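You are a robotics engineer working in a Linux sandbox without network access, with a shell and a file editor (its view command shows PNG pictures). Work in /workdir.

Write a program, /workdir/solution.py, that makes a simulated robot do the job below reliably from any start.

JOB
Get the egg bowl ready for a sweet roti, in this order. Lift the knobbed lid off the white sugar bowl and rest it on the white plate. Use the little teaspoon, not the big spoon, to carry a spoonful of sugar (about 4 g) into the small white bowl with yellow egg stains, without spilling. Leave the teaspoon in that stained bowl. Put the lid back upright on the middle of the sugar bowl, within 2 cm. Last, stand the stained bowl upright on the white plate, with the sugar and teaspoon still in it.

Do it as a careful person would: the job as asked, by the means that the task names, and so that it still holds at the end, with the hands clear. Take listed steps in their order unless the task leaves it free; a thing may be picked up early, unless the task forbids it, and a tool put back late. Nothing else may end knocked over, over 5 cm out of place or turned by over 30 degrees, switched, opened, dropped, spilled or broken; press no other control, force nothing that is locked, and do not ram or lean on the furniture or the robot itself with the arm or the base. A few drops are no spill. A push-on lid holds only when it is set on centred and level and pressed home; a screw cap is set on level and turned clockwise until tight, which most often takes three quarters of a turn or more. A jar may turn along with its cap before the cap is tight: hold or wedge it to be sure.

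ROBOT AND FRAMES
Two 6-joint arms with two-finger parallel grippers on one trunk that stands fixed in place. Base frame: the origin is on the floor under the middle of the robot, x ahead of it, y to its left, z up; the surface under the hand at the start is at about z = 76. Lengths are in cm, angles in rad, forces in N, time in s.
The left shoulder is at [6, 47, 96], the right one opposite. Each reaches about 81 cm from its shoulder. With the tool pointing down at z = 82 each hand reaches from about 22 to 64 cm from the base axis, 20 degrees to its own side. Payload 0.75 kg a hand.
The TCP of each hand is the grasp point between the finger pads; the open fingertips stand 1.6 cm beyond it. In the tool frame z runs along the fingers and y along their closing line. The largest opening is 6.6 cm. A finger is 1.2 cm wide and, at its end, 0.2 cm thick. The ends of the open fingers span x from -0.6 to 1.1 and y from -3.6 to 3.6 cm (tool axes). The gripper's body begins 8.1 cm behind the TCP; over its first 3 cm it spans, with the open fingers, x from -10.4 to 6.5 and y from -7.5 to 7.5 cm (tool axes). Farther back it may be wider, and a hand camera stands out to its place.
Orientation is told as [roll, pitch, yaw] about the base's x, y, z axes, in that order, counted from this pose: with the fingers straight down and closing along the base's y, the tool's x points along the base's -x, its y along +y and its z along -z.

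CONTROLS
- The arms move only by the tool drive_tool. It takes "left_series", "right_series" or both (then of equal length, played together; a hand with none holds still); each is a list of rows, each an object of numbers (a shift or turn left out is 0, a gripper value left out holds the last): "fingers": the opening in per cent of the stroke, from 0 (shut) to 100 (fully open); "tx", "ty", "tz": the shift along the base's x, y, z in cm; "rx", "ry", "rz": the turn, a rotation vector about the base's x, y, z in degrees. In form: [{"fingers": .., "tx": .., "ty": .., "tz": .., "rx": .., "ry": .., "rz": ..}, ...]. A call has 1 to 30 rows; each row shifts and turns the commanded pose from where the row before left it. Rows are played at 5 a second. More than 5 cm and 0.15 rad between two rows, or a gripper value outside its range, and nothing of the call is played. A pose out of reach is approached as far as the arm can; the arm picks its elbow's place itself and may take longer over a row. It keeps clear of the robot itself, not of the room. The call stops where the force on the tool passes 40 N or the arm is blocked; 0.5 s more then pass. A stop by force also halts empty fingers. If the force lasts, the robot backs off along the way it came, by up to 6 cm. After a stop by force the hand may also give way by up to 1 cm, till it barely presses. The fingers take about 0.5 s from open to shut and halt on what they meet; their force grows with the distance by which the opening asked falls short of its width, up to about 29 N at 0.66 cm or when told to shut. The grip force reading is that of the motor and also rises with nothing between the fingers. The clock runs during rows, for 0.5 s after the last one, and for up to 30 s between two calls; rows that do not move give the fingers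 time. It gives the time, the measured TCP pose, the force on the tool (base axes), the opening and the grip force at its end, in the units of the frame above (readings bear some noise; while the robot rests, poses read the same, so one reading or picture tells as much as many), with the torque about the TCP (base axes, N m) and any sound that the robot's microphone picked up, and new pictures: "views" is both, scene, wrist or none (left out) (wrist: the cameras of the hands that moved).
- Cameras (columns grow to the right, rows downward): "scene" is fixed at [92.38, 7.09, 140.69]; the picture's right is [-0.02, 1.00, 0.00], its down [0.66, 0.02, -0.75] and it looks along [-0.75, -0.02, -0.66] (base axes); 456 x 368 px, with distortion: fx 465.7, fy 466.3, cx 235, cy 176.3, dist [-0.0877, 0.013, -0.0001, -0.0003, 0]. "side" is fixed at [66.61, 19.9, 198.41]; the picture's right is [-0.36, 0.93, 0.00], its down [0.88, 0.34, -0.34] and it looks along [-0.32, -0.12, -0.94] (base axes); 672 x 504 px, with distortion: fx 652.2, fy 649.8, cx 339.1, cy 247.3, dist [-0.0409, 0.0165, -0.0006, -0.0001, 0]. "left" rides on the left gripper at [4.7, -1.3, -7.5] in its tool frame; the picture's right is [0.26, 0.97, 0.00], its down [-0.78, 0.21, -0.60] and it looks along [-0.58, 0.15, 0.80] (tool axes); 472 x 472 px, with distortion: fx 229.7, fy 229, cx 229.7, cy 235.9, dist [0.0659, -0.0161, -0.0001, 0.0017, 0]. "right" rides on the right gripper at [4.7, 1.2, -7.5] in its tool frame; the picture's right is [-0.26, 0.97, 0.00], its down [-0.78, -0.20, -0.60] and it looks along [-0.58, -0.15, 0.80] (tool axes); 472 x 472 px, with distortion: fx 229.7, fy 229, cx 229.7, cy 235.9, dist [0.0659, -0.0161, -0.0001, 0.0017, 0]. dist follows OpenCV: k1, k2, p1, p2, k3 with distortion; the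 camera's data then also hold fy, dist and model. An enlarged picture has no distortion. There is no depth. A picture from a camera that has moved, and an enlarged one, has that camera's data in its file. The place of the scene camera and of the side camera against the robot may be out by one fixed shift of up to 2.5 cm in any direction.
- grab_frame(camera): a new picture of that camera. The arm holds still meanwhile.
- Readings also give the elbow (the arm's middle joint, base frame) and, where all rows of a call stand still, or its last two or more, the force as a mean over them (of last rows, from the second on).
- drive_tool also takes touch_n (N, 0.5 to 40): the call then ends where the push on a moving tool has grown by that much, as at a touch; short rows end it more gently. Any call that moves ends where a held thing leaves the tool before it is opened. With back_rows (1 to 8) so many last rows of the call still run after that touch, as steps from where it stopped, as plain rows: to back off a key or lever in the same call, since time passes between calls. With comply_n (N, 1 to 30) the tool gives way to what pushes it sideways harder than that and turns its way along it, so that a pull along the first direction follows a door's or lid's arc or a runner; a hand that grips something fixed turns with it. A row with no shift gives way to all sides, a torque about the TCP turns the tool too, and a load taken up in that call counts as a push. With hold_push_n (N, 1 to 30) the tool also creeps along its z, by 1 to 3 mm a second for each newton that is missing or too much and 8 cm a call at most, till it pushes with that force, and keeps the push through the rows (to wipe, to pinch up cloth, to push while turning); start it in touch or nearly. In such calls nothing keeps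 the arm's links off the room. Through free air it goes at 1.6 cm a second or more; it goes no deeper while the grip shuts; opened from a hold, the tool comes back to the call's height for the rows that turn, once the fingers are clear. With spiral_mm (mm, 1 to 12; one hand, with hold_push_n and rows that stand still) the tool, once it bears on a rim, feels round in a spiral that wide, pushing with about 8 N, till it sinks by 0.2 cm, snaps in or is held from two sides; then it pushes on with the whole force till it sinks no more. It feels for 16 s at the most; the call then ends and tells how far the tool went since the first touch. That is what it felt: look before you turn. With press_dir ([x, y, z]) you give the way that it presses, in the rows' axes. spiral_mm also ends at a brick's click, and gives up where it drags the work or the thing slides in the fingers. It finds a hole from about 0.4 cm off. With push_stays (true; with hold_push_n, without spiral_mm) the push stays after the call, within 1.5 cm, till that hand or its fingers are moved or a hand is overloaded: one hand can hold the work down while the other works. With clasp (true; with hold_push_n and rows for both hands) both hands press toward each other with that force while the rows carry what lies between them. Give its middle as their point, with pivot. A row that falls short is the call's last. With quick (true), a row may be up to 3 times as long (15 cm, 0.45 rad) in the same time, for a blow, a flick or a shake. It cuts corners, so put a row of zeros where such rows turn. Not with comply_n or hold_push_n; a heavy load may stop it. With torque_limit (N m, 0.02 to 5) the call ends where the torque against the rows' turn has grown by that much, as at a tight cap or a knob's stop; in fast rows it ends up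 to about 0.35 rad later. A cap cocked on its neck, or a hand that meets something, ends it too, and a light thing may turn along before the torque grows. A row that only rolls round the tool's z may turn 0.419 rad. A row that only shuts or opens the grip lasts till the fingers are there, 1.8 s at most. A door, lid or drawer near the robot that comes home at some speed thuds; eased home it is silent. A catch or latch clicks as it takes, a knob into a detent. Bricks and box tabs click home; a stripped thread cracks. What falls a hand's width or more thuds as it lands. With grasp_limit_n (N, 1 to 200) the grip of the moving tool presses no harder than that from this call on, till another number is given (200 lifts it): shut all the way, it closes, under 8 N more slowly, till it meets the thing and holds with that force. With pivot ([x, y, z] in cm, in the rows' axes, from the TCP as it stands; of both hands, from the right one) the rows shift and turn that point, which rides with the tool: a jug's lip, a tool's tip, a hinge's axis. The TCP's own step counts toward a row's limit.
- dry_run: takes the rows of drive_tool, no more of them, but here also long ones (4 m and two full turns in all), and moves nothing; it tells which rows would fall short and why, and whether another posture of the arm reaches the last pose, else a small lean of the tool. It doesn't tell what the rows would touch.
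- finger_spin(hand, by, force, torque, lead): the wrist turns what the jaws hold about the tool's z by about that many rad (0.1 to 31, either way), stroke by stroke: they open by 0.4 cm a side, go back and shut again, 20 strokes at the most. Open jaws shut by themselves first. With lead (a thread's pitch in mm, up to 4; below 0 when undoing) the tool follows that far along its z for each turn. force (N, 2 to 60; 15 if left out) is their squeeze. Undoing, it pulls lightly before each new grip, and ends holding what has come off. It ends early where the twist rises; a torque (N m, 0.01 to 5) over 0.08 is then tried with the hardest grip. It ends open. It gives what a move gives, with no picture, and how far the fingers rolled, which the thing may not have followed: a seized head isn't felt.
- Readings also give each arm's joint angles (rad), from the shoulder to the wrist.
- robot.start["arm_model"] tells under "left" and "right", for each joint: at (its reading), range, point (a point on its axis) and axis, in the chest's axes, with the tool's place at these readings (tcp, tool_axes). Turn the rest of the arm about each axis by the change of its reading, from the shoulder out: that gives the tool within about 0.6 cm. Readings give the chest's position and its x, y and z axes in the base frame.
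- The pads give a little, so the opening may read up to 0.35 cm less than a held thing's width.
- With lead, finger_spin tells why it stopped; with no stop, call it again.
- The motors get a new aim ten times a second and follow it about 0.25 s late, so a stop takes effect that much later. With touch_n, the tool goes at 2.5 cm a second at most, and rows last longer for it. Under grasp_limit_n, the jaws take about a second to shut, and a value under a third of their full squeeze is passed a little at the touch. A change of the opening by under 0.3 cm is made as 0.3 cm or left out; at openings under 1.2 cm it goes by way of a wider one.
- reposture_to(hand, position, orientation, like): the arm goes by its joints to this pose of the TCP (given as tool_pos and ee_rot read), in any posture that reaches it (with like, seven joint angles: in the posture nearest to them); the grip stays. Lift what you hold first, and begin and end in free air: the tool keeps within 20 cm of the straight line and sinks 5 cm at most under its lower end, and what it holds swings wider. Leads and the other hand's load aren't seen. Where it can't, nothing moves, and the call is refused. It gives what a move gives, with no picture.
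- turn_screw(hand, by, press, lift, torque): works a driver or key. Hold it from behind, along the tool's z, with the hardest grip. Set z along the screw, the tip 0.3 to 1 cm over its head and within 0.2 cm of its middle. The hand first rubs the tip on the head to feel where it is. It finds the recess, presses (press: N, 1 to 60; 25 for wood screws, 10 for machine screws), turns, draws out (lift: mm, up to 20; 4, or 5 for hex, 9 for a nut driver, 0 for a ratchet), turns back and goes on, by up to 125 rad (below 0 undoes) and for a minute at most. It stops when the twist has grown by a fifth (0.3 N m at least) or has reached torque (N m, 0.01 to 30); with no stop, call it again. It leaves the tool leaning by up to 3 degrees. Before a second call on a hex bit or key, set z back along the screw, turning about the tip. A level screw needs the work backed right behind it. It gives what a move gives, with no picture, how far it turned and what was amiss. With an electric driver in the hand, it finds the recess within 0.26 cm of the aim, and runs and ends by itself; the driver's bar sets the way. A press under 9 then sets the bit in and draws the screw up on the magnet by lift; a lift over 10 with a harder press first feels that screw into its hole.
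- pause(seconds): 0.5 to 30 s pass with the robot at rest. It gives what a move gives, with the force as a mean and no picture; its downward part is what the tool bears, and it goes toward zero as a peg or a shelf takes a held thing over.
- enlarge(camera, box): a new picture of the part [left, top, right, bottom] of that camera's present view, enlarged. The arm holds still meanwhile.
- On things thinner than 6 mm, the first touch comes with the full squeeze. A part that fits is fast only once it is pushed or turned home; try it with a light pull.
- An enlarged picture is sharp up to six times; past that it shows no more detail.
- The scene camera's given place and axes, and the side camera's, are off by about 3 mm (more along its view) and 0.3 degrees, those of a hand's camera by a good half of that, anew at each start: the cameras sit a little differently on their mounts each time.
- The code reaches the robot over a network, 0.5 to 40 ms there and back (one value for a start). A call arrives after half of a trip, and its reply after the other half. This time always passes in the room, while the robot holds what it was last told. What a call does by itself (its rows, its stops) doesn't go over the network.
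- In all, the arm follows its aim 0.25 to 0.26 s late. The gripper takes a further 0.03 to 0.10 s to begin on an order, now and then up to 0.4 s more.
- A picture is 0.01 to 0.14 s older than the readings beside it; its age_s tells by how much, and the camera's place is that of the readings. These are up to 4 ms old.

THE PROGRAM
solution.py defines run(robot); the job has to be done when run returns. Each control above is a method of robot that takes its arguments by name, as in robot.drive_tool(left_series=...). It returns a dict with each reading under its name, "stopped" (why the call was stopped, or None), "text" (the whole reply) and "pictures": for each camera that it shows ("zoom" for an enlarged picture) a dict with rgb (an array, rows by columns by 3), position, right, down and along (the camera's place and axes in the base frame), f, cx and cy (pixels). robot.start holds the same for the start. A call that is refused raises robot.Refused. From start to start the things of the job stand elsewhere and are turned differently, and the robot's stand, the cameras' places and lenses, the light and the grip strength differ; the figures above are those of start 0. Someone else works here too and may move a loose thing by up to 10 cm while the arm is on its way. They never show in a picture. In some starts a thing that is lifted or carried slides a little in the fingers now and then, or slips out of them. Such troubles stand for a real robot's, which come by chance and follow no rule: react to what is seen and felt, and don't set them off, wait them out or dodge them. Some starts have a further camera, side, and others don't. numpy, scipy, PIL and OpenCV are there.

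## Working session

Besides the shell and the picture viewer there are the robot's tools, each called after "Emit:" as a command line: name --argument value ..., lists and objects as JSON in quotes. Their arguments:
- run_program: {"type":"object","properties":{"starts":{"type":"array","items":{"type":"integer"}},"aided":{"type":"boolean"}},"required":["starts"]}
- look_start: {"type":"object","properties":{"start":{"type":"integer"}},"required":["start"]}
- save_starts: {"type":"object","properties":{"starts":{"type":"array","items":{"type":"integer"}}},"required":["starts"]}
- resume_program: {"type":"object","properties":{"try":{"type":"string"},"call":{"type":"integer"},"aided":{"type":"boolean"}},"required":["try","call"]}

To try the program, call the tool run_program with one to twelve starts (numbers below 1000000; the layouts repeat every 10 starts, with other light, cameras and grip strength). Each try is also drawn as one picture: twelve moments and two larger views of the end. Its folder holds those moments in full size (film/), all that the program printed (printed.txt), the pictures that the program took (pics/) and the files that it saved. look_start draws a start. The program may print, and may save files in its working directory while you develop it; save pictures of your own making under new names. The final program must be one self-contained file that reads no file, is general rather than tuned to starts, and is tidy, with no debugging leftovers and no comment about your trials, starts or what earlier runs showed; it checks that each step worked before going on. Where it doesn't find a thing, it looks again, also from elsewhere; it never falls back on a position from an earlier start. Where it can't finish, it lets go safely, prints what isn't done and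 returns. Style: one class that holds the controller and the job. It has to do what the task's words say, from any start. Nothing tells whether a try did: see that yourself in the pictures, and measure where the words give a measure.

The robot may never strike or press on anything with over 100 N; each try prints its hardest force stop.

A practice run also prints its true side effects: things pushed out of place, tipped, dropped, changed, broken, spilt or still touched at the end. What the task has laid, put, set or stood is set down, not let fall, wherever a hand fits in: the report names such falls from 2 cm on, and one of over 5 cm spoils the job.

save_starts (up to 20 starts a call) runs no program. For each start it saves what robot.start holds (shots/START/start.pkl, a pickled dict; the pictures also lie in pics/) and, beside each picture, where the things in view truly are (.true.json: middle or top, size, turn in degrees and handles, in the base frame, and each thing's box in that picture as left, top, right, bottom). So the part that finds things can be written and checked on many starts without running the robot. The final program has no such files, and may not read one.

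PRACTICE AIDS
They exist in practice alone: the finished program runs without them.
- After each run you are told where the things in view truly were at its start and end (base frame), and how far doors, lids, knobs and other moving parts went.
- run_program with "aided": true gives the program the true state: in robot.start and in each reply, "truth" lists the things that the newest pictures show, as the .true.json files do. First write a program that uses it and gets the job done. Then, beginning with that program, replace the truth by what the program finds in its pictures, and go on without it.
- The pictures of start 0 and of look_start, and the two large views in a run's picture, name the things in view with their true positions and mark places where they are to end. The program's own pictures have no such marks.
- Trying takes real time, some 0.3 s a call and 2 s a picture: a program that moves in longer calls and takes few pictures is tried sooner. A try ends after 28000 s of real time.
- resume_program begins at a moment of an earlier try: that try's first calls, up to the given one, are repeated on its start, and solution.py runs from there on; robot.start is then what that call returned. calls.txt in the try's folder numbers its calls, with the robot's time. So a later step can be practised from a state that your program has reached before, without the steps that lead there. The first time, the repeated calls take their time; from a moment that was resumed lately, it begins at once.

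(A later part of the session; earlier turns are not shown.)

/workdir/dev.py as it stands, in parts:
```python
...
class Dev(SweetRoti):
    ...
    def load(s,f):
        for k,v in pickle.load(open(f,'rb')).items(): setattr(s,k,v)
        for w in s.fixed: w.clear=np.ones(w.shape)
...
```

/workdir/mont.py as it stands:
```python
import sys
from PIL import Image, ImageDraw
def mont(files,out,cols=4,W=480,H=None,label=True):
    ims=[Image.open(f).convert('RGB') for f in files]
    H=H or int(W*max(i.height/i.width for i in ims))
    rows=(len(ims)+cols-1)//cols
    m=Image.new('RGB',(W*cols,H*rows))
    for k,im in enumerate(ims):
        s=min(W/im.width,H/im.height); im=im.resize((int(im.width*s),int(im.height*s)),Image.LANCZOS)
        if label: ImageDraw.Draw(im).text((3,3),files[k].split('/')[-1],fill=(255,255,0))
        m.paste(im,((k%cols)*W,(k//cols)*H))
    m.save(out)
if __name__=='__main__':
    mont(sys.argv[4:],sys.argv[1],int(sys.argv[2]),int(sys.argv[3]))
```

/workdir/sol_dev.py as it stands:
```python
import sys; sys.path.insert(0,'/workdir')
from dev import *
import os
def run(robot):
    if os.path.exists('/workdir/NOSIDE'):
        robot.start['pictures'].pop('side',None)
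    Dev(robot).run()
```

Emit:
run_program --starts '[110,111,112,113,114,115,116,117,118,119]'

```text
start 110: the program ran to its end; ended at 255 s after 181 calls; force stops 0; side effects: none; picture: runs/060_start110/film.png
truly, at the start (base frame, cm): sugar bowl lid middle [43.0, -15.0, 83.6], turned 90.0 degrees; used plate middle [38.9, 25.7, 77.0], turned 125.0 degrees; teaspoon middle [35.0, 0.5, 76.7], turned 59.0 degrees; sugar bowl middle [43.0, -15.0, 79.2], turned 90.0 degrees; small white bowl middle [49.0, -1.9, 79.1], turned 90.0 degrees; eggshell chip middle [52.0, 6.6, 76.2], turned 90.0 degrees; square steel pan middle [66.0, 7.4, 81.0], turned 56.0 degrees; dough ball middle [39.5, 49.2, 78.1]; dough ball middle [47.9, 49.5, 78.1]; steel spoon middle [55.4, -8.8, 76.7], turned 27.0 degrees
truly, at the end (base frame, cm): sugar bowl lid middle [43.0, -14.9, 83.6], turned 96.0 degrees; used plate middle [38.9, 25.7, 77.0], turned 125.0 degrees; teaspoon middle [42.1, 24.1, 81.4], turned 144.0 degrees; sugar bowl middle [43.0, -14.8, 79.2], turned 91.0 degrees; small white bowl middle [39.1, 25.6, 79.7], turned 108.0 degrees; dough ball middle [38.9, 66.2, 78.1]; dough ball middle [39.2, 57.6, 78.1]; dough ball middle [39.5, 49.2, 78.1]; dough tray middle [43.5, 58.0, 76.9], turned 92.0 degrees; dough ball middle [47.4, 66.6, 78.1]; dough ball middle [47.6, 58.0, 78.1]; gas knob middle [29.3, -49.2, 66.0], turned to 0.0 degrees (shut 0.0, open 150.0); dough ball middle [47.9, 49.5, 78.1]; dinner plate middle [42.5, 88.0, 79.0], turned -180.0 degrees; dinner plate middle [42.5, 88.0, 78.3], turned 150.0 degrees; dinner plate middle [42.5, 88.0, 77.7], turned 120.0 degrees
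truly, parts that move: gas knob turns from 0 (shut) to 150 (open) degrees: 0 at the start, 0 to 0 on the way, 0 at the end
Done.

start 111: the program ran to its end; ended at 257 s after 179 calls; force stops 0; side effects: none; picture: runs/060_start111/film.png
truly, at the start (base frame, cm): sugar bowl lid middle [48.0, -10.0, 83.6], turned 90.0 degrees; used plate middle [45.2, 27.2, 77.0], turned 10.0 degrees; teaspoon middle [38.1, -0.5, 76.7], turned 75.0 degrees; sugar bowl middle [48.0, -10.0, 79.2], turned 90.0 degrees; small white bowl middle [54.0, 3.1, 79.1], turned 90.0 degrees; eggshell chip middle [57.0, 11.6, 76.2], turned 90.0 degrees; square steel pan middle [71.0, 12.4, 81.0], turned 56.0 degrees; steel spoon middle [60.4, -3.8, 76.7], turned 27.0 degrees; dough ball middle [44.5, 54.1, 78.1]; big-blistered roti middle [67.3, -28.2, 80.4]
truly, at the end (base frame, cm): sugar bowl lid middle [48.0, -10.1, 83.6], turned 89.0 degrees; used plate middle [45.2, 27.2, 77.0], turned 10.0 degrees; teaspoon middle [48.2, 24.6, 81.5], turned 125.0 degrees; sugar bowl middle [48.0, -10.0, 79.2], turned 90.0 degrees; small white bowl middle [45.5, 27.2, 79.7], turned 105.0 degrees; dough ball middle [44.5, 54.1, 78.1]; gas knob middle [34.3, -44.3, 66.0], turned to 0.0 degrees (shut 0.0, open 150.0); dough ball middle [44.2, 62.6, 78.1]; dough ball middle [52.9, 54.5, 78.1]; dough tray middle [48.5, 63.0, 76.9], turned 92.0 degrees; dough ball middle [52.6, 63.0, 78.1]
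truly, parts that move: gas knob turns from 0 (shut) to 150 (open) degrees: 0 at the start, 0 to 0 on the way, 0 at the end
Done.

start 112: the program ran to its end; ended at 275 s after 191 calls; force stops 0; side effects: none; picture: runs/060_start112/film.png
truly, at the start (base frame, cm): sugar bowl lid middle [43.0, -15.0, 83.6], turned 90.0 degrees; used plate middle [36.1, 25.2, 77.0], turned -77.0 degrees; teaspoon middle [33.5, -11.4, 76.7], turned 86.0 degrees; sugar bowl middle [43.0, -15.0, 79.2], turned 90.0 degrees; small white bowl middle [49.0, -1.9, 79.1], turned 90.0 degrees; eggshell chip middle [52.0, 6.6, 76.2], turned 90.0 degrees; steel spoon middle [55.4, -8.8, 76.7], turned 27.0 degrees; square steel pan middle [66.0, 7.4, 81.0], turned 56.0 degrees; big-blistered roti middle [62.3, -33.2, 80.4]; dough ball middle [39.5, 49.1, 78.1]
truly, at the end (base frame, cm): sugar bowl lid middle [43.1, -14.9, 83.6], turned 91.0 degrees; used plate middle [36.1, 25.2, 77.0], turned -77.0 degrees; teaspoon middle [38.7, 23.1, 81.4], turned 138.0 degrees; sugar bowl middle [43.0, -14.9, 79.2], turned 90.0 degrees; small white bowl middle [36.2, 25.0, 79.7], turned 104.0 degrees; dough ball middle [39.5, 49.1, 78.1]; dough ball middle [39.2, 57.6, 78.1]; dough ball middle [47.9, 49.5, 78.1]; dough tray middle [43.5, 58.0, 76.9], turned 92.0 degrees; gas knob middle [29.3, -49.3, 66.0], turned to 0.0 degrees (shut 0.0, open 150.0); dough ball middle [47.6, 58.0, 78.1]; dough ball middle [39.0, 66.2, 78.1]; big-blistered roti middle [62.3, -33.2, 80.4]; dough ball middle [47.4, 66.6, 78.1]; dark-freckled roti middle [61.7, -49.7, 80.3]
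truly, parts that move: gas knob turns from 0 (shut) to 150 (open) degrees: 0 at the start, 0 to 0 on the way, 0 at the end
Done.

start 113: the program ran to its end; ended at 143 s after 84 calls; force stops 0; side effects: none; picture: runs/060_start113/film.png
truly, at the start (base frame, cm): sugar bowl lid middle [43.0, -15.0, 83.6], turned 90.0 degrees; used plate middle [41.7, 22.0, 77.0], turned 166.0 degrees; teaspoon middle [32.7, -1.9, 76.7], turned -124.0 degrees; sugar bowl middle [43.0, -15.0, 79.2], turned 90.0 degrees; small white bowl middle [49.0, -1.9, 79.1], turned 90.0 degrees; eggshell chip middle [52.0, 6.6, 76.2], turned 90.0 degrees; steel spoon middle [55.4, -8.8, 76.7], turned 27.0 degrees; big-blistered roti middle [62.3, -33.2, 80.4]; square steel pan middle [66.0, 7.4, 81.0], turned 56.0 degrees; fried dough scrap middle [76.6, -18.1, 79.8], turned 90.0 degrees
truly, at the end (base frame, cm): sugar bowl lid middle [41.8, 21.9, 78.4], turned 115.0 degrees; used plate middle [41.7, 22.0, 77.0], turned 166.0 degrees; teaspoon middle [36.1, -2.4, 76.7], turned 41.0 degrees; sugar bowl middle [43.1, -14.9, 79.2], turned 90.0 degrees; small white bowl middle [49.0, -1.9, 79.1], turned 90.0 degrees; dough ball middle [47.9, 49.5, 78.1]; dough tray middle [43.5, 58.0, 76.9], turned 92.0 degrees; gas knob middle [29.3, -49.2, 66.0], turned to 0.0 degrees (shut 0.0, open 150.0); big-blistered roti middle [62.3, -33.2, 80.4]; dark-freckled roti middle [61.8, -49.7, 80.3]
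truly, parts that move: gas knob turns from 0 (shut) to 150 (open) degrees: 0 at the start, 0 to 0 on the way, 0 at the end
Setback: the right arm does not reach.
Setback: there is no room for the teaspoon.
Setback: there is no room for the teaspoon.
Setback: there is no room for the teaspoon.
Setback: there is no room for the teaspoon.
Setback: there is no room for the teaspoon.
Stopped because there is no room for the teaspoon. Not done: carry a spoonful of sugar into the egg bowl and leave the teaspoon there; put the lid back on the sugar bowl; stand the egg bowl on the plate; make sure that everything is in its place.

start 114: the program ran to its end; ended at 280 s after 205 calls; force stops 0; side effects: none; picture: runs/060_start114/film.png
truly, at the start (base frame, cm): sugar bowl lid middle [43.0, -20.0, 83.6], turned 90.0 degrees; used plate middle [35.1, 12.2, 77.0], turned -92.0 degrees; teaspoon middle [34.7, -15.9, 76.7], turned -94.0 degrees; sugar bowl middle [43.0, -20.0, 79.2], turned 90.0 degrees; small white bowl middle [49.0, -6.9, 79.1], turned 90.0 degrees; eggshell chip middle [52.0, 1.6, 76.2], turned 90.0 degrees; square steel pan middle [66.0, 2.4, 81.0], turned 56.0 degrees; steel spoon middle [55.4, -13.8, 76.7], turned 27.0 degrees; big-blistered roti middle [62.3, -38.2, 80.4]
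truly, at the end (base frame, cm): sugar bowl lid middle [43.1, -19.9, 83.6], turned 89.0 degrees; used plate middle [35.1, 12.2, 77.0], turned -92.0 degrees; teaspoon middle [37.1, 9.4, 81.4], turned 120.0 degrees; sugar bowl middle [43.0, -20.0, 79.2], turned 90.0 degrees; small white bowl middle [35.2, 12.2, 79.7], turned 93.0 degrees; dough ball middle [39.5, 44.2, 78.1]; dough ball middle [39.2, 52.6, 78.1]; dough ball middle [47.9, 44.5, 78.1]; dough tray middle [43.5, 53.0, 76.9], turned 92.0 degrees; dough ball middle [47.6, 53.0, 78.1]; dough ball middle [38.9, 61.2, 78.1]; gas knob middle [29.3, -54.2, 66.0], turned to 0.0 degrees (shut 0.0, open 150.0); dough ball middle [47.4, 61.6, 78.1]; big-blistered roti middle [62.3, -38.2, 80.4]
truly, parts that move: gas knob turns from 0 (shut) to 150 (open) degrees: 0 at the start, 0 to 0 on the way, 0 at the end
Done.

start 115: the program ran to its end; ended at 254 s after 182 calls; force stops 0; side effects: none; picture: runs/060_start115/film.png
truly, at the start (base frame, cm): sugar bowl lid middle [43.0, -10.0, 83.6], turned 90.0 degrees; used plate middle [39.5, 32.4, 77.0], turned -36.0 degrees; teaspoon middle [33.3, 8.3, 76.7], turned 85.0 degrees; sugar bowl middle [43.0, -10.0, 79.2], turned 90.0 degrees; small white bowl middle [49.0, 3.1, 79.1], turned 90.0 degrees; steel spoon middle [55.4, -3.8, 76.7], turned 27.0 degrees; eggshell chip middle [52.0, 11.6, 76.2], turned 90.0 degrees; big-blistered roti middle [62.3, -28.2, 80.4]; dough ball middle [39.5, 54.1, 78.1]; square steel pan middle [66.0, 12.4, 81.0], turned 56.0 degrees; dough ball middle [47.9, 54.5, 78.1]
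truly, at the end (base frame, cm): sugar bowl lid middle [43.1, -10.0, 83.6], turned 86.0 degrees; used plate middle [39.5, 32.4, 77.0], turned -36.0 degrees; teaspoon middle [42.0, 30.1, 81.4], turned 141.0 degrees; sugar bowl middle [43.0, -10.0, 79.2], turned 90.0 degrees; small white bowl middle [39.6, 32.3, 79.7], turned 114.0 degrees; dough ball middle [39.5, 54.1, 78.1]; gas knob middle [29.3, -44.3, 66.0], turned to 0.0 degrees (shut 0.0, open 150.0); dough ball middle [47.9, 54.5, 78.1]; dough ball middle [39.2, 62.6, 78.1]; dough tray middle [43.5, 63.0, 76.9], turned 92.0 degrees; dough ball middle [47.6, 63.0, 78.1]; dark-freckled roti middle [61.7, -44.7, 80.3]; dough ball middle [39.0, 71.2, 78.1]; big-blistered roti middle [62.3, -28.2, 80.4]
truly, parts that move: gas knob turns from 0 (shut) to 150 (open) degrees: 0 at the start, 0 to 0 on the way, 0 at the end
Done.

start 116: the program ran to its end; ended at 254 s after 187 calls; force stops 0; side effects: none; picture: runs/060_start116/film.png
truly, at the start (base frame, cm): sugar bowl lid middle [43.0, -15.0, 83.6], turned 90.0 degrees; used plate middle [41.3, 22.6, 77.0], turned 150.0 degrees; teaspoon middle [32.3, -0.3, 76.7], turned 86.0 degrees; sugar bowl middle [43.0, -15.0, 79.2], turned 90.0 degrees; small white bowl middle [49.0, -1.9, 79.1], turned 90.0 degrees; eggshell chip middle [52.0, 6.6, 76.2], turned 90.0 degrees; steel spoon middle [55.4, -8.8, 76.7], turned 27.0 degrees; square steel pan middle [66.0, 7.4, 81.0], turned 56.0 degrees; dough ball middle [39.5, 49.1, 78.1]; dough ball middle [47.9, 49.5, 78.1]; big-blistered roti middle [62.3, -33.2, 80.4]
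truly, at the end (base frame, cm): sugar bowl lid middle [43.1, -15.1, 83.6], turned 90.0 degrees; used plate middle [41.3, 22.6, 77.0], turned 150.0 degrees; teaspoon middle [44.6, 20.5, 81.5], turned 132.0 degrees; sugar bowl middle [43.0, -15.0, 79.2], turned 90.0 degrees; small white bowl middle [41.7, 22.5, 79.7], turned 105.0 degrees; dough ball middle [39.5, 49.1, 78.1]; dough ball middle [39.2, 57.6, 78.1]; dough ball middle [47.9, 49.5, 78.1]; dough tray middle [43.5, 58.0, 76.9], turned 92.0 degrees; gas knob middle [29.3, -49.3, 66.0], turned to 0.0 degrees (shut 0.0, open 150.0); dough ball middle [47.6, 58.0, 78.1]; dough ball middle [39.0, 66.2, 78.1]; big-blistered roti middle [62.3, -33.2, 80.4]; dough ball middle [47.4, 66.6, 78.1]; dark-freckled roti middle [61.7, -49.7, 80.3]
truly, parts that move: gas knob turns from 0 (shut) to 150 (open) degrees: 0 at the start, 0 to 0 on the way, 0 at the end
Done.

start 117: the program ran to its end; ended at 300 s after 204 calls; force stops 0; side effects: none; picture: runs/060_start117/film.png
truly, at the start (base frame, cm): sugar bowl lid middle [43.0, -15.0, 83.6], turned 90.0 degrees; used plate middle [40.0, 20.4, 77.0], turned -175.0 degrees; teaspoon middle [33.2, -2.1, 76.7], turned 125.0 degrees; sugar bowl middle [43.0, -15.0, 79.2], turned 90.0 degrees; small white bowl middle [49.0, -1.9, 79.1], turned 90.0 degrees; eggshell chip middle [52.0, 6.6, 76.2], turned 90.0 degrees; steel spoon middle [55.4, -8.8, 76.7], turned 27.0 degrees; square steel pan middle [66.0, 7.4, 81.0], turned 56.0 degrees; big-blistered roti middle [62.3, -33.2, 80.4]; dough ball middle [39.5, 49.1, 78.1]
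truly, at the end (base frame, cm): sugar bowl lid middle [42.9, -14.9, 83.6], turned 93.0 degrees; used plate middle [40.0, 20.4, 77.0], turned -175.0 degrees; teaspoon middle [43.7, 17.7, 81.8], turned 131.0 degrees; sugar bowl middle [42.9, -15.0, 79.2], turned 90.0 degrees; small white bowl middle [40.2, 20.2, 79.7], turned 102.0 degrees; dough ball middle [39.5, 49.1, 78.1]; dough ball middle [39.2, 57.6, 78.1]; dough ball middle [47.9, 49.5, 78.1]; dough tray middle [43.5, 58.0, 76.9], turned 92.0 degrees; gas knob middle [29.3, -49.3, 66.0], turned to 0.0 degrees (shut 0.0, open 150.0); dough ball middle [47.6, 58.0, 78.1]; dough ball middle [39.0, 66.2, 78.1]; big-blistered roti middle [62.3, -33.2, 80.4]; dough ball middle [47.4, 66.6, 78.1]; dark-freckled roti middle [61.7, -49.7, 80.3]
truly, parts that move: gas knob turns from 0 (shut) to 150 (open) degrees: 0 at the start, 0 to 0 on the way, 0 at the end
Done.

start 118: the program ran to its end; ended at 495 s after 260 calls; force stops 0; side effects: teaspoon is still touched; picture: runs/060_start118/film.png
truly, at the start (base frame, cm): sugar bowl lid middle [43.0, -15.0, 83.6], turned 90.0 degrees; used plate middle [40.7, 16.3, 77.0], turned -5.0 degrees; teaspoon middle [32.2, -8.3, 76.7], turned -60.0 degrees; sugar bowl middle [43.0, -15.0, 79.2], turned 90.0 degrees; small white bowl middle [49.0, -1.9, 79.1], turned 90.0 degrees; eggshell chip middle [52.0, 6.6, 76.2], turned 90.0 degrees; steel spoon middle [55.4, -8.8, 76.7], turned 27.0 degrees; square steel pan middle [66.0, 7.4, 81.0], turned 56.0 degrees
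truly, at the end (base frame, cm): sugar bowl lid middle [40.8, 16.2, 78.4], turned 107.0 degrees; used plate middle [40.7, 16.3, 77.0], turned -5.0 degrees; teaspoon middle [12.2, -8.3, 14.8], turned 175.0 degrees; sugar bowl middle [43.0, -15.0, 79.2], turned 90.0 degrees; small white bowl middle [49.0, -1.9, 79.1], turned 90.0 degrees; dough ball middle [39.5, 49.1, 78.1]; dough tray middle [43.5, 58.0, 76.9], turned 92.0 degrees; gas knob middle [29.3, -49.3, 66.0], turned to 0.0 degrees (shut 0.0, open 150.0); big-blistered roti middle [62.3, -33.2, 80.4]; dark-freckled roti middle [61.7, -49.7, 80.3]
truly, parts that move: gas knob turns from 0 (shut) to 150 (open) degrees: 0 at the start, 0 to 0 on the way, 0 at the end
Setback: the right arm was stopped: stopped in row 9 (right hand): the held thing left the tool; the commanded pose is now the measured one.
Setback: the teaspoon was not found.
Setback: the teaspoon is not where it was.
Setback: the fingers missed the teaspoon.
Setback: the fingers missed the teaspoon.
Setback: the fingers missed the teaspoon.
Stopped because the fingers missed the teaspoon. Not done: carry a spoonful of sugar into the egg bowl and leave the teaspoon there; put the lid back on the sugar bowl; stand the egg bowl on the plate; make sure that everything is in its place.

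start 119: the program ran to its end; ended at 297 s after 209 calls; force stops 0; side effects: none; picture: runs/060_start119/film.png
truly, at the start (base frame, cm): sugar bowl lid middle [43.0, -15.0, 83.6], turned 90.0 degrees; used plate middle [36.8, 21.5, 77.0], turned -95.0 degrees; teaspoon middle [33.6, -1.9, 76.7], turned 121.0 degrees; sugar bowl middle [43.0, -15.0, 79.2], turned 90.0 degrees; small white bowl middle [49.0, -1.9, 79.1], turned 90.0 degrees; eggshell chip middle [52.0, 6.6, 76.2], turned 90.0 degrees; steel spoon middle [55.4, -8.8, 76.7], turned 27.0 degrees
truly, at the end (base frame, cm): sugar bowl lid middle [42.9, -14.9, 83.6], turned 96.0 degrees; used plate middle [36.8, 21.5, 77.0], turned -95.0 degrees; teaspoon middle [39.5, 19.1, 81.5], turned 128.0 degrees; sugar bowl middle [42.8, -14.9, 79.2], turned 90.0 degrees; small white bowl middle [37.0, 21.5, 79.7], turned 99.0 degrees; dough ball middle [39.5, 49.1, 78.1]; dough ball middle [39.2, 57.6, 78.1]; dough ball middle [47.9, 49.5, 78.1]; dough tray middle [43.5, 58.0, 76.9], turned 92.0 degrees; dough ball middle [47.6, 58.0, 78.1]; gas knob middle [29.3, -49.3, 66.0], turned to 0.0 degrees (shut 0.0, open 150.0); dough ball middle [39.0, 66.2, 78.1]; dough ball middle [47.4, 66.6, 78.1]; big-blistered roti middle [62.3, -33.2, 80.4]; dark-freckled roti middle [61.7, -49.7, 80.3]
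truly, parts that move: gas knob turns from 0 (shut) to 150 (open) degrees: 0 at the start, 0 to 0 on the way, 0 at the end
Done.
```

```bash
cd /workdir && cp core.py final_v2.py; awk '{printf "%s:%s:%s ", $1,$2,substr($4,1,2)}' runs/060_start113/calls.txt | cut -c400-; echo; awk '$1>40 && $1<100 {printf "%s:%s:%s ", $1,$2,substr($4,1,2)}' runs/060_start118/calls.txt
```

```text
0.4:dr 39:60.4:gr 40:60.7:en 41:60.9:en 42:61.0:en 43:61.1:en 44:61.2:en 45:68.3:dr 46:72.9:dr 47:72.9:gr 48:76.6:dr 49:76.6:gr 50:78.7:dr 51:80.4:dr 52:80.4:gr 53:82.5:dr 54:83.6:dr 55:84.5:dr 56:85.7:dr 57:85.7:gr 58:88.0:dr 59:89.1:dr 60:90.0:dr 61:91.0:dr 62:91.9:dr 63:93.6:dr 64:97.8:dr 65:101.9:dr 66:101.9:gr 67:103.7:pa 68:104.5:dr 69:108.2:pa 70:108.9:dr 71:112.7:pa 72:113.5:dr 73:117.1:pa 74:117.8:dr 75:121.5:pa 76:122.2:dr 77:127.9:dr 78:129.0:dr 79:129.7:re 80:131.0:dr 81:132.6:dr 82:134.1:dr 83:138.8:dr 84:143.3:dr 

41:63.0:gr 42:63.4:en 43:63.5:en 44:63.6:en 45:63.7:en 46:63.8:en 47:73.4:dr 48:78.0:dr 49:78.0:gr 50:84.0:dr 51:84.0:gr 52:85.9:dr 53:87.6:dr 54:87.6:gr 55:89.5:dr 56:89.5:gr 57:91.0:dr 58:92.1:dr 59:93.0:dr 60:94.0:dr 61:94.9:dr 62:96.7:dr 63:99.4:dr 64:100.9:pa 65:101.6:dr 66:103.3:dr 67:104.1:re 68:105.6:dr 69:107.1:dr 70:109.1:dr 71:109.8:dr 72:115.7:dr 73:115.7:en 74:117.1:en 75:123.1:dr 76:123.1:gr 77:129.7:dr 78:135.9:dr 79:135.9:gr 80:139.4:dr 81:139.4:gr 82:147.0:dr 83:153.0:dr 84:153.0:gr 85:158.6:dr 86:158.6:gr 87:163.9:dr 88:167.5:dr 89:171.0:dr 90:171.1:gr 91:172.8:en 92:174.8:en 93:176.9:en 94:178.5:en 95:180.5:en 96:182.0:en 97:183.8:en 98:185.4:en 99:186.5:en 
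```

View /workdir/runs/060_start118/film.png

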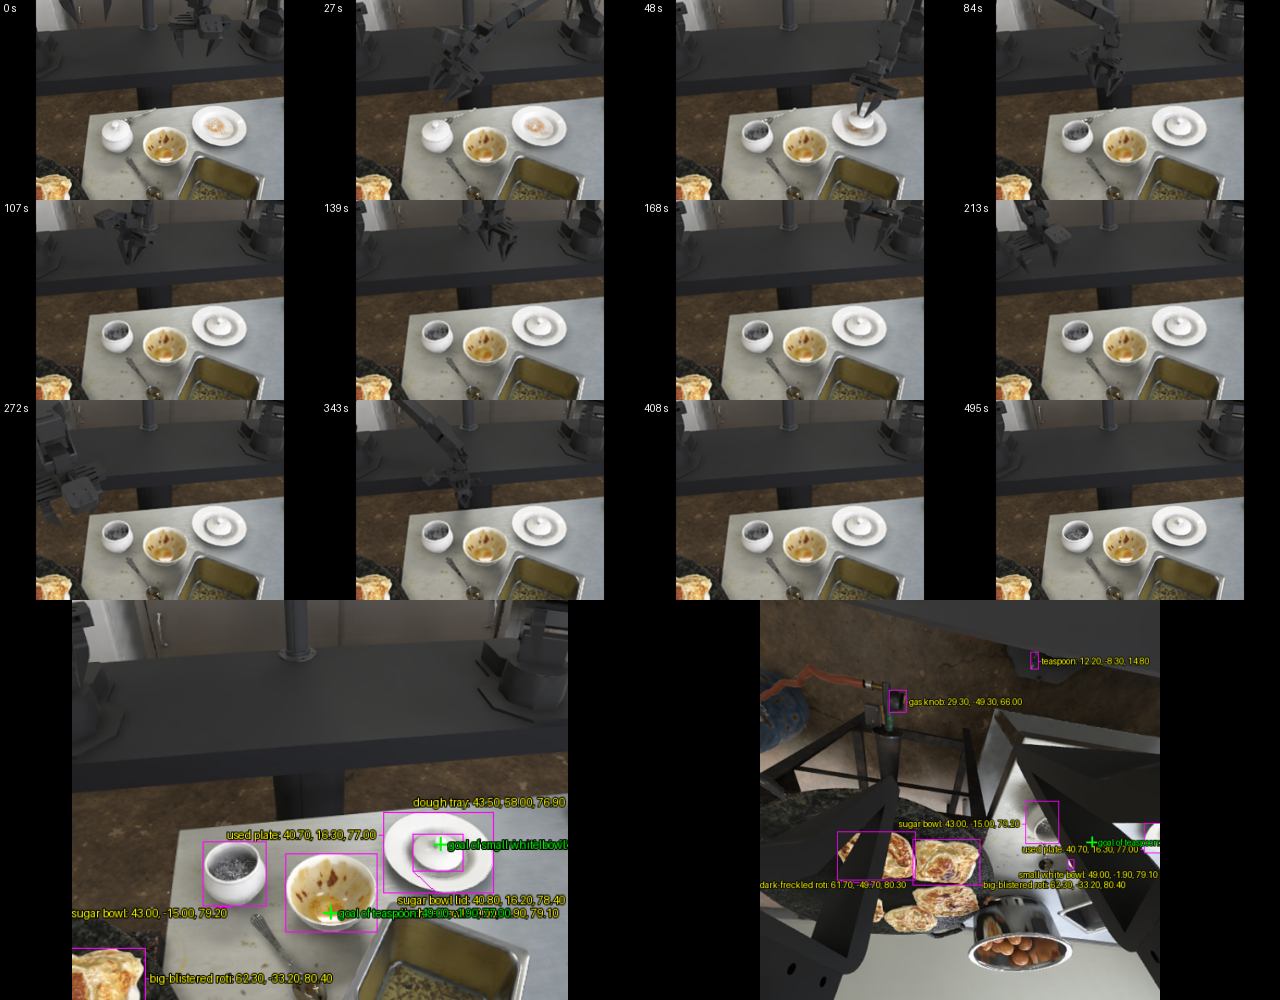

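View /workdir/runs/060_start113/film.png

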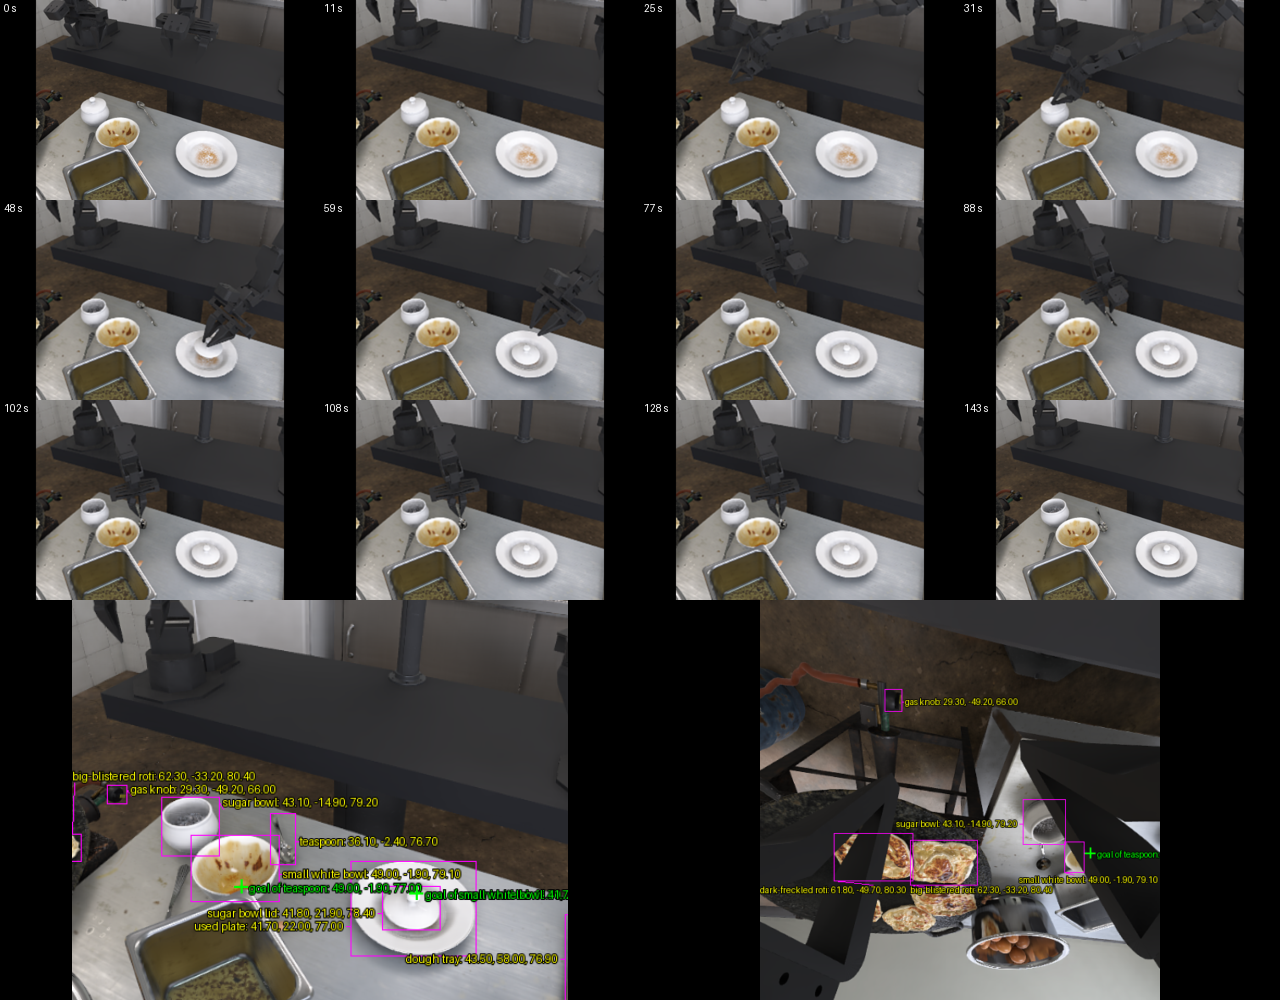

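```bash
cd /workdir && cp sol_dev.py solution.py
```

```text
(no output)
```

Emit:
run_program --starts '[113,118]' --aided true

```text
start 113: the program ran to its end; ended at 312 s after 222 calls; force stops 0; side effects: none; picture: runs/061_start113/film.png
truly, at the start (base frame, cm): sugar bowl lid middle [43.0, -15.0, 83.6], turned 90.0 degrees; used plate middle [41.7, 22.0, 77.0], turned 166.0 degrees; teaspoon middle [32.7, -1.9, 76.7], turned -124.0 degrees; sugar bowl middle [43.0, -15.0, 79.2], turned 90.0 degrees; small white bowl middle [49.0, -1.9, 79.1], turned 90.0 degrees; eggshell chip middle [52.0, 6.6, 76.2], turned 90.0 degrees; steel spoon middle [55.4, -8.8, 76.7], turned 27.0 degrees; big-blistered roti middle [62.3, -33.2, 80.4]; square steel pan middle [66.0, 7.4, 81.0], turned 56.0 degrees; fried dough scrap middle [76.6, -18.1, 79.8], turned 90.0 degrees
truly, at the end (base frame, cm): sugar bowl lid middle [43.2, -15.0, 83.6], turned 90.0 degrees; used plate middle [41.7, 22.0, 77.0], turned 166.0 degrees; teaspoon middle [43.9, 18.9, 81.5], turned 119.0 degrees; sugar bowl middle [43.1, -14.9, 79.2], turned 90.0 degrees; small white bowl middle [41.8, 21.9, 79.7], turned 106.0 degrees; dough ball middle [39.5, 49.2, 78.1]; dough ball middle [39.2, 57.6, 78.1]; dough ball middle [47.9, 49.5, 78.1]; dough tray middle [43.5, 58.0, 76.9], turned 92.0 degrees; gas knob middle [29.3, -49.2, 66.0], turned to 0.0 degrees (shut 0.0, open 150.0); dough ball middle [47.6, 58.0, 78.1]; dough ball middle [38.9, 66.2, 78.1]; dough ball middle [47.4, 66.6, 78.1]; big-blistered roti middle [62.3, -33.2, 80.4]
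truly, parts that move: gas knob turns from 0 (shut) to 150 (open) degrees: 0 at the start, 0 to 0 on the way, 0 at the end

start 118: the program ran to its end; ended at 295 s after 214 calls; force stops 0; side effects: none; picture: runs/061_start118/film.png
truly, at the start (base frame, cm): sugar bowl lid middle [43.0, -15.0, 83.6], turned 90.0 degrees; used plate middle [40.7, 16.3, 77.0], turned -5.0 degrees; teaspoon middle [32.2, -8.3, 76.7], turned -60.0 degrees; sugar bowl middle [43.0, -15.0, 79.2], turned 90.0 degrees; small white bowl middle [49.0, -1.9, 79.1], turned 90.0 degrees; eggshell chip middle [52.0, 6.6, 76.2], turned 90.0 degrees; steel spoon middle [55.4, -8.8, 76.7], turned 27.0 degrees; square steel pan middle [66.0, 7.4, 81.0], turned 56.0 degrees
truly, at the end (base frame, cm): sugar bowl lid middle [43.0, -15.1, 83.6], turned 84.0 degrees; used plate middle [40.7, 16.3, 77.0], turned -5.0 degrees; teaspoon middle [42.5, 13.3, 81.4], turned 125.0 degrees; sugar bowl middle [43.0, -15.0, 79.2], turned 90.0 degrees; small white bowl middle [40.8, 16.2, 79.7], turned 98.0 degrees; dough ball middle [39.5, 49.1, 78.1]; dough ball middle [39.2, 57.6, 78.1]; dough ball middle [47.9, 49.5, 78.1]; dough tray middle [43.5, 58.0, 76.9], turned 92.0 degrees; gas knob middle [29.3, -49.3, 66.0], turned to 0.0 degrees (shut 0.0, open 150.0); dough ball middle [47.6, 58.0, 78.1]; dough ball middle [39.0, 66.2, 78.1]; dough ball middle [47.4, 66.6, 78.1]; big-blistered roti middle [62.3, -33.2, 80.4]; dark-freckled roti middle [61.7, -49.7, 80.3]
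truly, parts that move: gas knob turns from 0 (shut) to 150 (open) degrees: 0 at the start, 0 to 0 on the way, 0 at the end
```

```bash
cd /workdir && cat > solution.py <<'EOF'
def run(robot):
    o = robot.start
    print([round(x, 2) for x in o["right_joint angles"]], o["right_tool_pos"], o["right_ee_rot"], o["right_gripper_width"])
EOF
sed -n '/> turn_spoon/,/> pick right spoon.*/p' runs/061_start113/log.txt | cut -c1-170 | head -3; awk '/> turn_spoon/{f=1} f{print; n++} n>36{exit}' runs/061_start113/log.txt | grep -v "merit" | sed -E 's/ +/ /g' | cut -c1-150 | tail -24; ls runs/060_start113/pics | grep png | tail -6 | tr '\n' ' '; ls runs/060_start118/pics | grep -E "0[5-9].*png" | tr '\n' ' '; python3 - <<'EOF'
import pickle,numpy as np
b=pickle.load(open('/workdir/shots/0/start.pkl','rb'))
print(np.round(b['arm_model']['right']['range'],2).tolist())
EOF
```

```text
  63.5   > turn_spoon
  63.5    > pick right spoon [-0.6,0.0,3.14,0.0] 3.141592653589793
 88.3 go r [34.0,-2.0,78.6] err [-0.04,0.09,-0.03] F [1.0,2.0,6.0] w 2.0 dt 2 
 89.4 go r [34.0,-2.0,78.2] err [-0.04,-0.04,-0.11] F [1.0,3.0,5.0] w 2.0 dt 1 
 90.3 go r [34.0,-2.0,78.0] err [-0.05,-0.05,-0.08] F [7.0,11.0,-1.0] w 2.0 dt 1 
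 91.2 go r [34.0,-2.0,77.7] err [0.07,0.16,0.14] F [-7.0,-12.0,5.0] w 2.0 dt 1 
 92.3 go r [34.0,-2.0,77.5] err [0.08,0.07,0.31] F [-4.0,-9.0,4.0] w 2.0 dt 1 
 93.3 go r [34.0,-2.0,77.8] err [-0.05,-0.06,-0.14] F [0.0,0.0,-3.0] w 2.0 dt 1 
 95.0 grip r 0 0.49
 95.0 HELD spoon IN[0.7,1.3,1.0]
 103.9 go r [36.8,-3.4,78.9] err [0.01,-0.24,-0.17] F [-4.0,-7.0,4.0] w 0.46 dt 9 IN[-0.5,-1.4,1.0]
 103.9 obs 31 right spoon 0.72/47 n2 | lid[1.3,-0.6,0.0] plate[1.3,-0.5,0.0] spoon[1.4,-0.6,0.1]t4/15 pot[1.3,-0.6,0.0] bowl[1.3,-0.5,-0.1] r4
 107.2 go r [37.3,-3.1,78.4] err [-0.06,0.08,0.04] F [-14.0,-21.0,2.0] w 0.46 dt 3 IN[-0.5,-1.3,0.9]
 108.5 go r [37.3,-3.1,77.5] err [-0.05,-0.07,0.23] F [-6.0,-11.0,9.0] w 0.46 dt 1 IN[-0.5,-1.3,0.9]
 109.6 grip r 1.8 1.67
 110.9 go r [37.3,-3.0,81.3] err [-0.07,0.09,-0.07] F [1.0,-0.0,-8.0] w 1.78 dt 1 
 112.4 go r [36.7,-3.9,88.4] err [0.08,0.06,0.17] F [14.0,21.0,-2.0] w 1.78 dt 2 
 114.9 grip r 6.6 6.59
 114.9 obs 32 scene bowl 0.70/131 plate 0.99/28 lid 0.99/30 pot 0.85/155 spoon 0.45/123 n2 | lid[1.2,-0.5,0.0] plate[1.2,-0.5,0.0] spoon[2.1,-0.3,-0.0
 114.9 > pick right spoon [-2.8,0.73]
 114.9 > sight_in right
 124.8 go r [33.9,-6.4,87.9] err [-0.11,0.04,-0.06] F [8.0,14.0,-6.0] w 6.59 dt 10 
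 124.8 obs 33 right bowl 0.76/104 plate 0.94/62 pot 0.88/69 spoon 0.74/110 n3 | lid[1.3,-0.5,0.0] plate[1.3,-0.5,0.0] spoon[1.4,-0.4,-0.0]t13/18 pot[1
 124.8 obs 34 scene plate 0.98/74 lid 0.90/99 spoon 0.43/45 n1 | lid[1.3,-0.5,0.0] plate[1.3,-0.5,0.0] spoon[1.4,-0.4,-0.0]t13/18 pot[1.3,-0.5,0.0] bo
 127.4 grip r 2.0 2.05
 131.9 go r [32.8,-7.2,80.8] err [0.02,-0.11,-0.01] F [1.0,3.0,6.0] w 2.05 dt 4 
053_zoom.png 057_right.png 060_right.png 063_right.png 069_right.png 081_right.png 006_zoom.png 007_zoom.png 009_zoom.png 050_left.png 051_zoom.png 052_zoom.png 053_zoom.png 054_zoom.png 055_zoom.png 059_right.png 062_right.png 065_right.png 068_right.png 089_zoom.png 090_zoom.png 093_right.png 097_left.png 107_right.png 207_right.png 208_zoom.png [[-3.05, 3.05], [-1.82, 1.22], [0.0, 0.0], [0.03, 3.11], [-3.05, 3.05], [-1.83, 2.2], [-3.05, 3.05]]
```

Emit:
resume_program --try "runs/060_start113" --call 66

```text
start 113: the program ran to its end; ended at 102 s after 0 calls; force stops 0; side effects: teaspoon is still touched; picture: runs/062_start113/film.png
truly, at the start (base frame, cm): sugar bowl lid middle [43.0, -15.0, 83.6], turned 90.0 degrees; used plate middle [41.7, 22.0, 77.0], turned 166.0 degrees; teaspoon middle [32.7, -1.9, 76.7], turned -124.0 degrees; sugar bowl middle [43.0, -15.0, 79.2], turned 90.0 degrees; small white bowl middle [49.0, -1.9, 79.1], turned 90.0 degrees; eggshell chip middle [52.0, 6.6, 76.2], turned 90.0 degrees; steel spoon middle [55.4, -8.8, 76.7], turned 27.0 degrees; big-blistered roti middle [62.3, -33.2, 80.4]; square steel pan middle [66.0, 7.4, 81.0], turned 56.0 degrees; fried dough scrap middle [76.6, -18.1, 79.8], turned 90.0 degrees
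truly, at the end (base frame, cm): sugar bowl lid middle [41.8, 21.9, 78.4], turned 115.0 degrees; used plate middle [41.7, 22.0, 77.0], turned 166.0 degrees; teaspoon middle [36.1, -2.4, 78.0], turned 42.0 degrees; sugar bowl middle [43.1, -14.9, 79.2], turned 90.0 degrees; small white bowl middle [49.0, -1.9, 79.1], turned 90.0 degrees; eggshell chip middle [52.0, 6.6, 76.2], turned 90.0 degrees; steel spoon middle [55.4, -8.8, 76.7], turned 27.0 degrees; dough ball middle [39.5, 49.2, 78.1]; square steel pan middle [66.0, 7.4, 81.0], turned 56.0 degrees; dough ball middle [47.9, 49.5, 78.1]; dough tray middle [43.5, 58.0, 76.9], turned 92.0 degrees; big-blistered roti middle [62.3, -33.2, 80.4]; fried dough scrap middle [76.6, -18.1, 79.8], turned 90.0 degrees
truly, parts that move: gas knob turns from 0 (shut) to 150 (open) degrees: 0 at the start, 0 to 0 on the way, 0 at the end
[0.93, 0.83, 0.0, 1.2, 0.08, 1.14, -2.99] [36.13, -3.95, 78.87] [-0.07, -0.04, -2.396] 0.49
```

Emit:
resume_program --try "runs/060_start118" --call 62

```text
start 118: the program ran to its end; ended at 97 s after 0 calls; force stops 0; side effects: teaspoon is still touched; picture: runs/063_start118/film.png
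truly, at the start (base frame, cm): sugar bowl lid middle [43.0, -15.0, 83.6], turned 90.0 degrees; used plate middle [40.7, 16.3, 77.0], turned -5.0 degrees; teaspoon middle [32.2, -8.3, 76.7], turned -60.0 degrees; sugar bowl middle [43.0, -15.0, 79.2], turned 90.0 degrees; small white bowl middle [49.0, -1.9, 79.1], turned 90.0 degrees; eggshell chip middle [52.0, 6.6, 76.2], turned 90.0 degrees; steel spoon middle [55.4, -8.8, 76.7], turned 27.0 degrees; square steel pan middle [66.0, 7.4, 81.0], turned 56.0 degrees
truly, at the end (base frame, cm): sugar bowl lid middle [40.8, 16.2, 78.4], turned 107.0 degrees; used plate middle [40.7, 16.3, 77.0], turned -5.0 degrees; teaspoon middle [32.0, -8.5, 76.8], turned -59.0 degrees; sugar bowl middle [43.0, -15.0, 79.2], turned 90.0 degrees; small white bowl middle [49.0, -1.9, 79.1], turned 90.0 degrees; eggshell chip middle [52.0, 6.6, 76.2], turned 90.0 degrees; steel spoon middle [55.4, -8.8, 76.7], turned 27.0 degrees; dough ball middle [39.5, 49.1, 78.1]; dough ball middle [47.9, 49.5, 78.1]; dough tray middle [43.5, 58.0, 76.9], turned 92.0 degrees; square steel pan middle [66.0, 7.4, 81.0], turned 56.0 degrees; big-blistered roti middle [62.3, -33.2, 80.4]
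truly, parts that move: gas knob turns from 0 (shut) to 150 (open) degrees: 0 at the start, 0 to 0 on the way, 0 at the end
[1.07, 0.78, 0.0, 1.36, -0.26, 1.25, 2.24] [32.41, -9.06, 78.03] [-0.072, -0.332, -1.047] 0.48
```

Emit:
resume_program --try "runs/060_start118" --call 63

```text
start 118: the program ran to its end; ended at 101 s after 0 calls; force stops 0; side effects: teaspoon is still touched; picture: runs/064_start118/film.png
truly, at the start (base frame, cm): sugar bowl lid middle [43.0, -15.0, 83.6], turned 90.0 degrees; used plate middle [40.7, 16.3, 77.0], turned -5.0 degrees; teaspoon middle [32.2, -8.3, 76.7], turned -60.0 degrees; sugar bowl middle [43.0, -15.0, 79.2], turned 90.0 degrees; small white bowl middle [49.0, -1.9, 79.1], turned 90.0 degrees; eggshell chip middle [52.0, 6.6, 76.2], turned 90.0 degrees; steel spoon middle [55.4, -8.8, 76.7], turned 27.0 degrees; square steel pan middle [66.0, 7.4, 81.0], turned 56.0 degrees
truly, at the end (base frame, cm): sugar bowl lid middle [40.8, 16.2, 78.4], turned 107.0 degrees; used plate middle [40.7, 16.3, 77.0], turned -5.0 degrees; teaspoon middle [34.3, -5.3, 84.7], turned -10.0 degrees; sugar bowl middle [43.0, -15.0, 79.2], turned 90.0 degrees; small white bowl middle [49.0, -1.9, 79.1], turned 90.0 degrees; eggshell chip middle [52.0, 6.6, 76.2], turned 90.0 degrees; steel spoon middle [55.4, -8.8, 76.7], turned 27.0 degrees; dough ball middle [39.5, 49.1, 78.1]; dough ball middle [39.2, 57.6, 78.1]; square steel pan middle [66.0, 7.4, 81.0], turned 56.0 degrees; dough ball middle [47.9, 49.5, 78.1]; dough tray middle [43.5, 58.0, 76.9], turned 92.0 degrees; dough ball middle [47.6, 58.0, 78.1]; dough ball middle [39.0, 66.2, 78.1]; big-blistered roti middle [62.3, -33.2, 80.4];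 dough ball middle [47.4, 66.6, 78.1]
truly, parts that move: gas knob turns from 0 (shut) to 150 (open) degrees: 0 at the start, 0 to 0 on the way, 0 at the end
[1.07, 0.57, 0.0, 1.45, -0.33, 1.06, 1.44] [34.79, -6.0, 85.85] [-0.002, -0.293, -0.215] 0.48
```

```bash
cd /workdir && ls runs | tail -2; python3 mont.py /tmp/m.png 3 420 runs/060_start118/pics/062_right.png runs/060_start118/pics/065_right.png runs/060_start118/pics/068_right.png
```

```text
063_start118
064_start118
```

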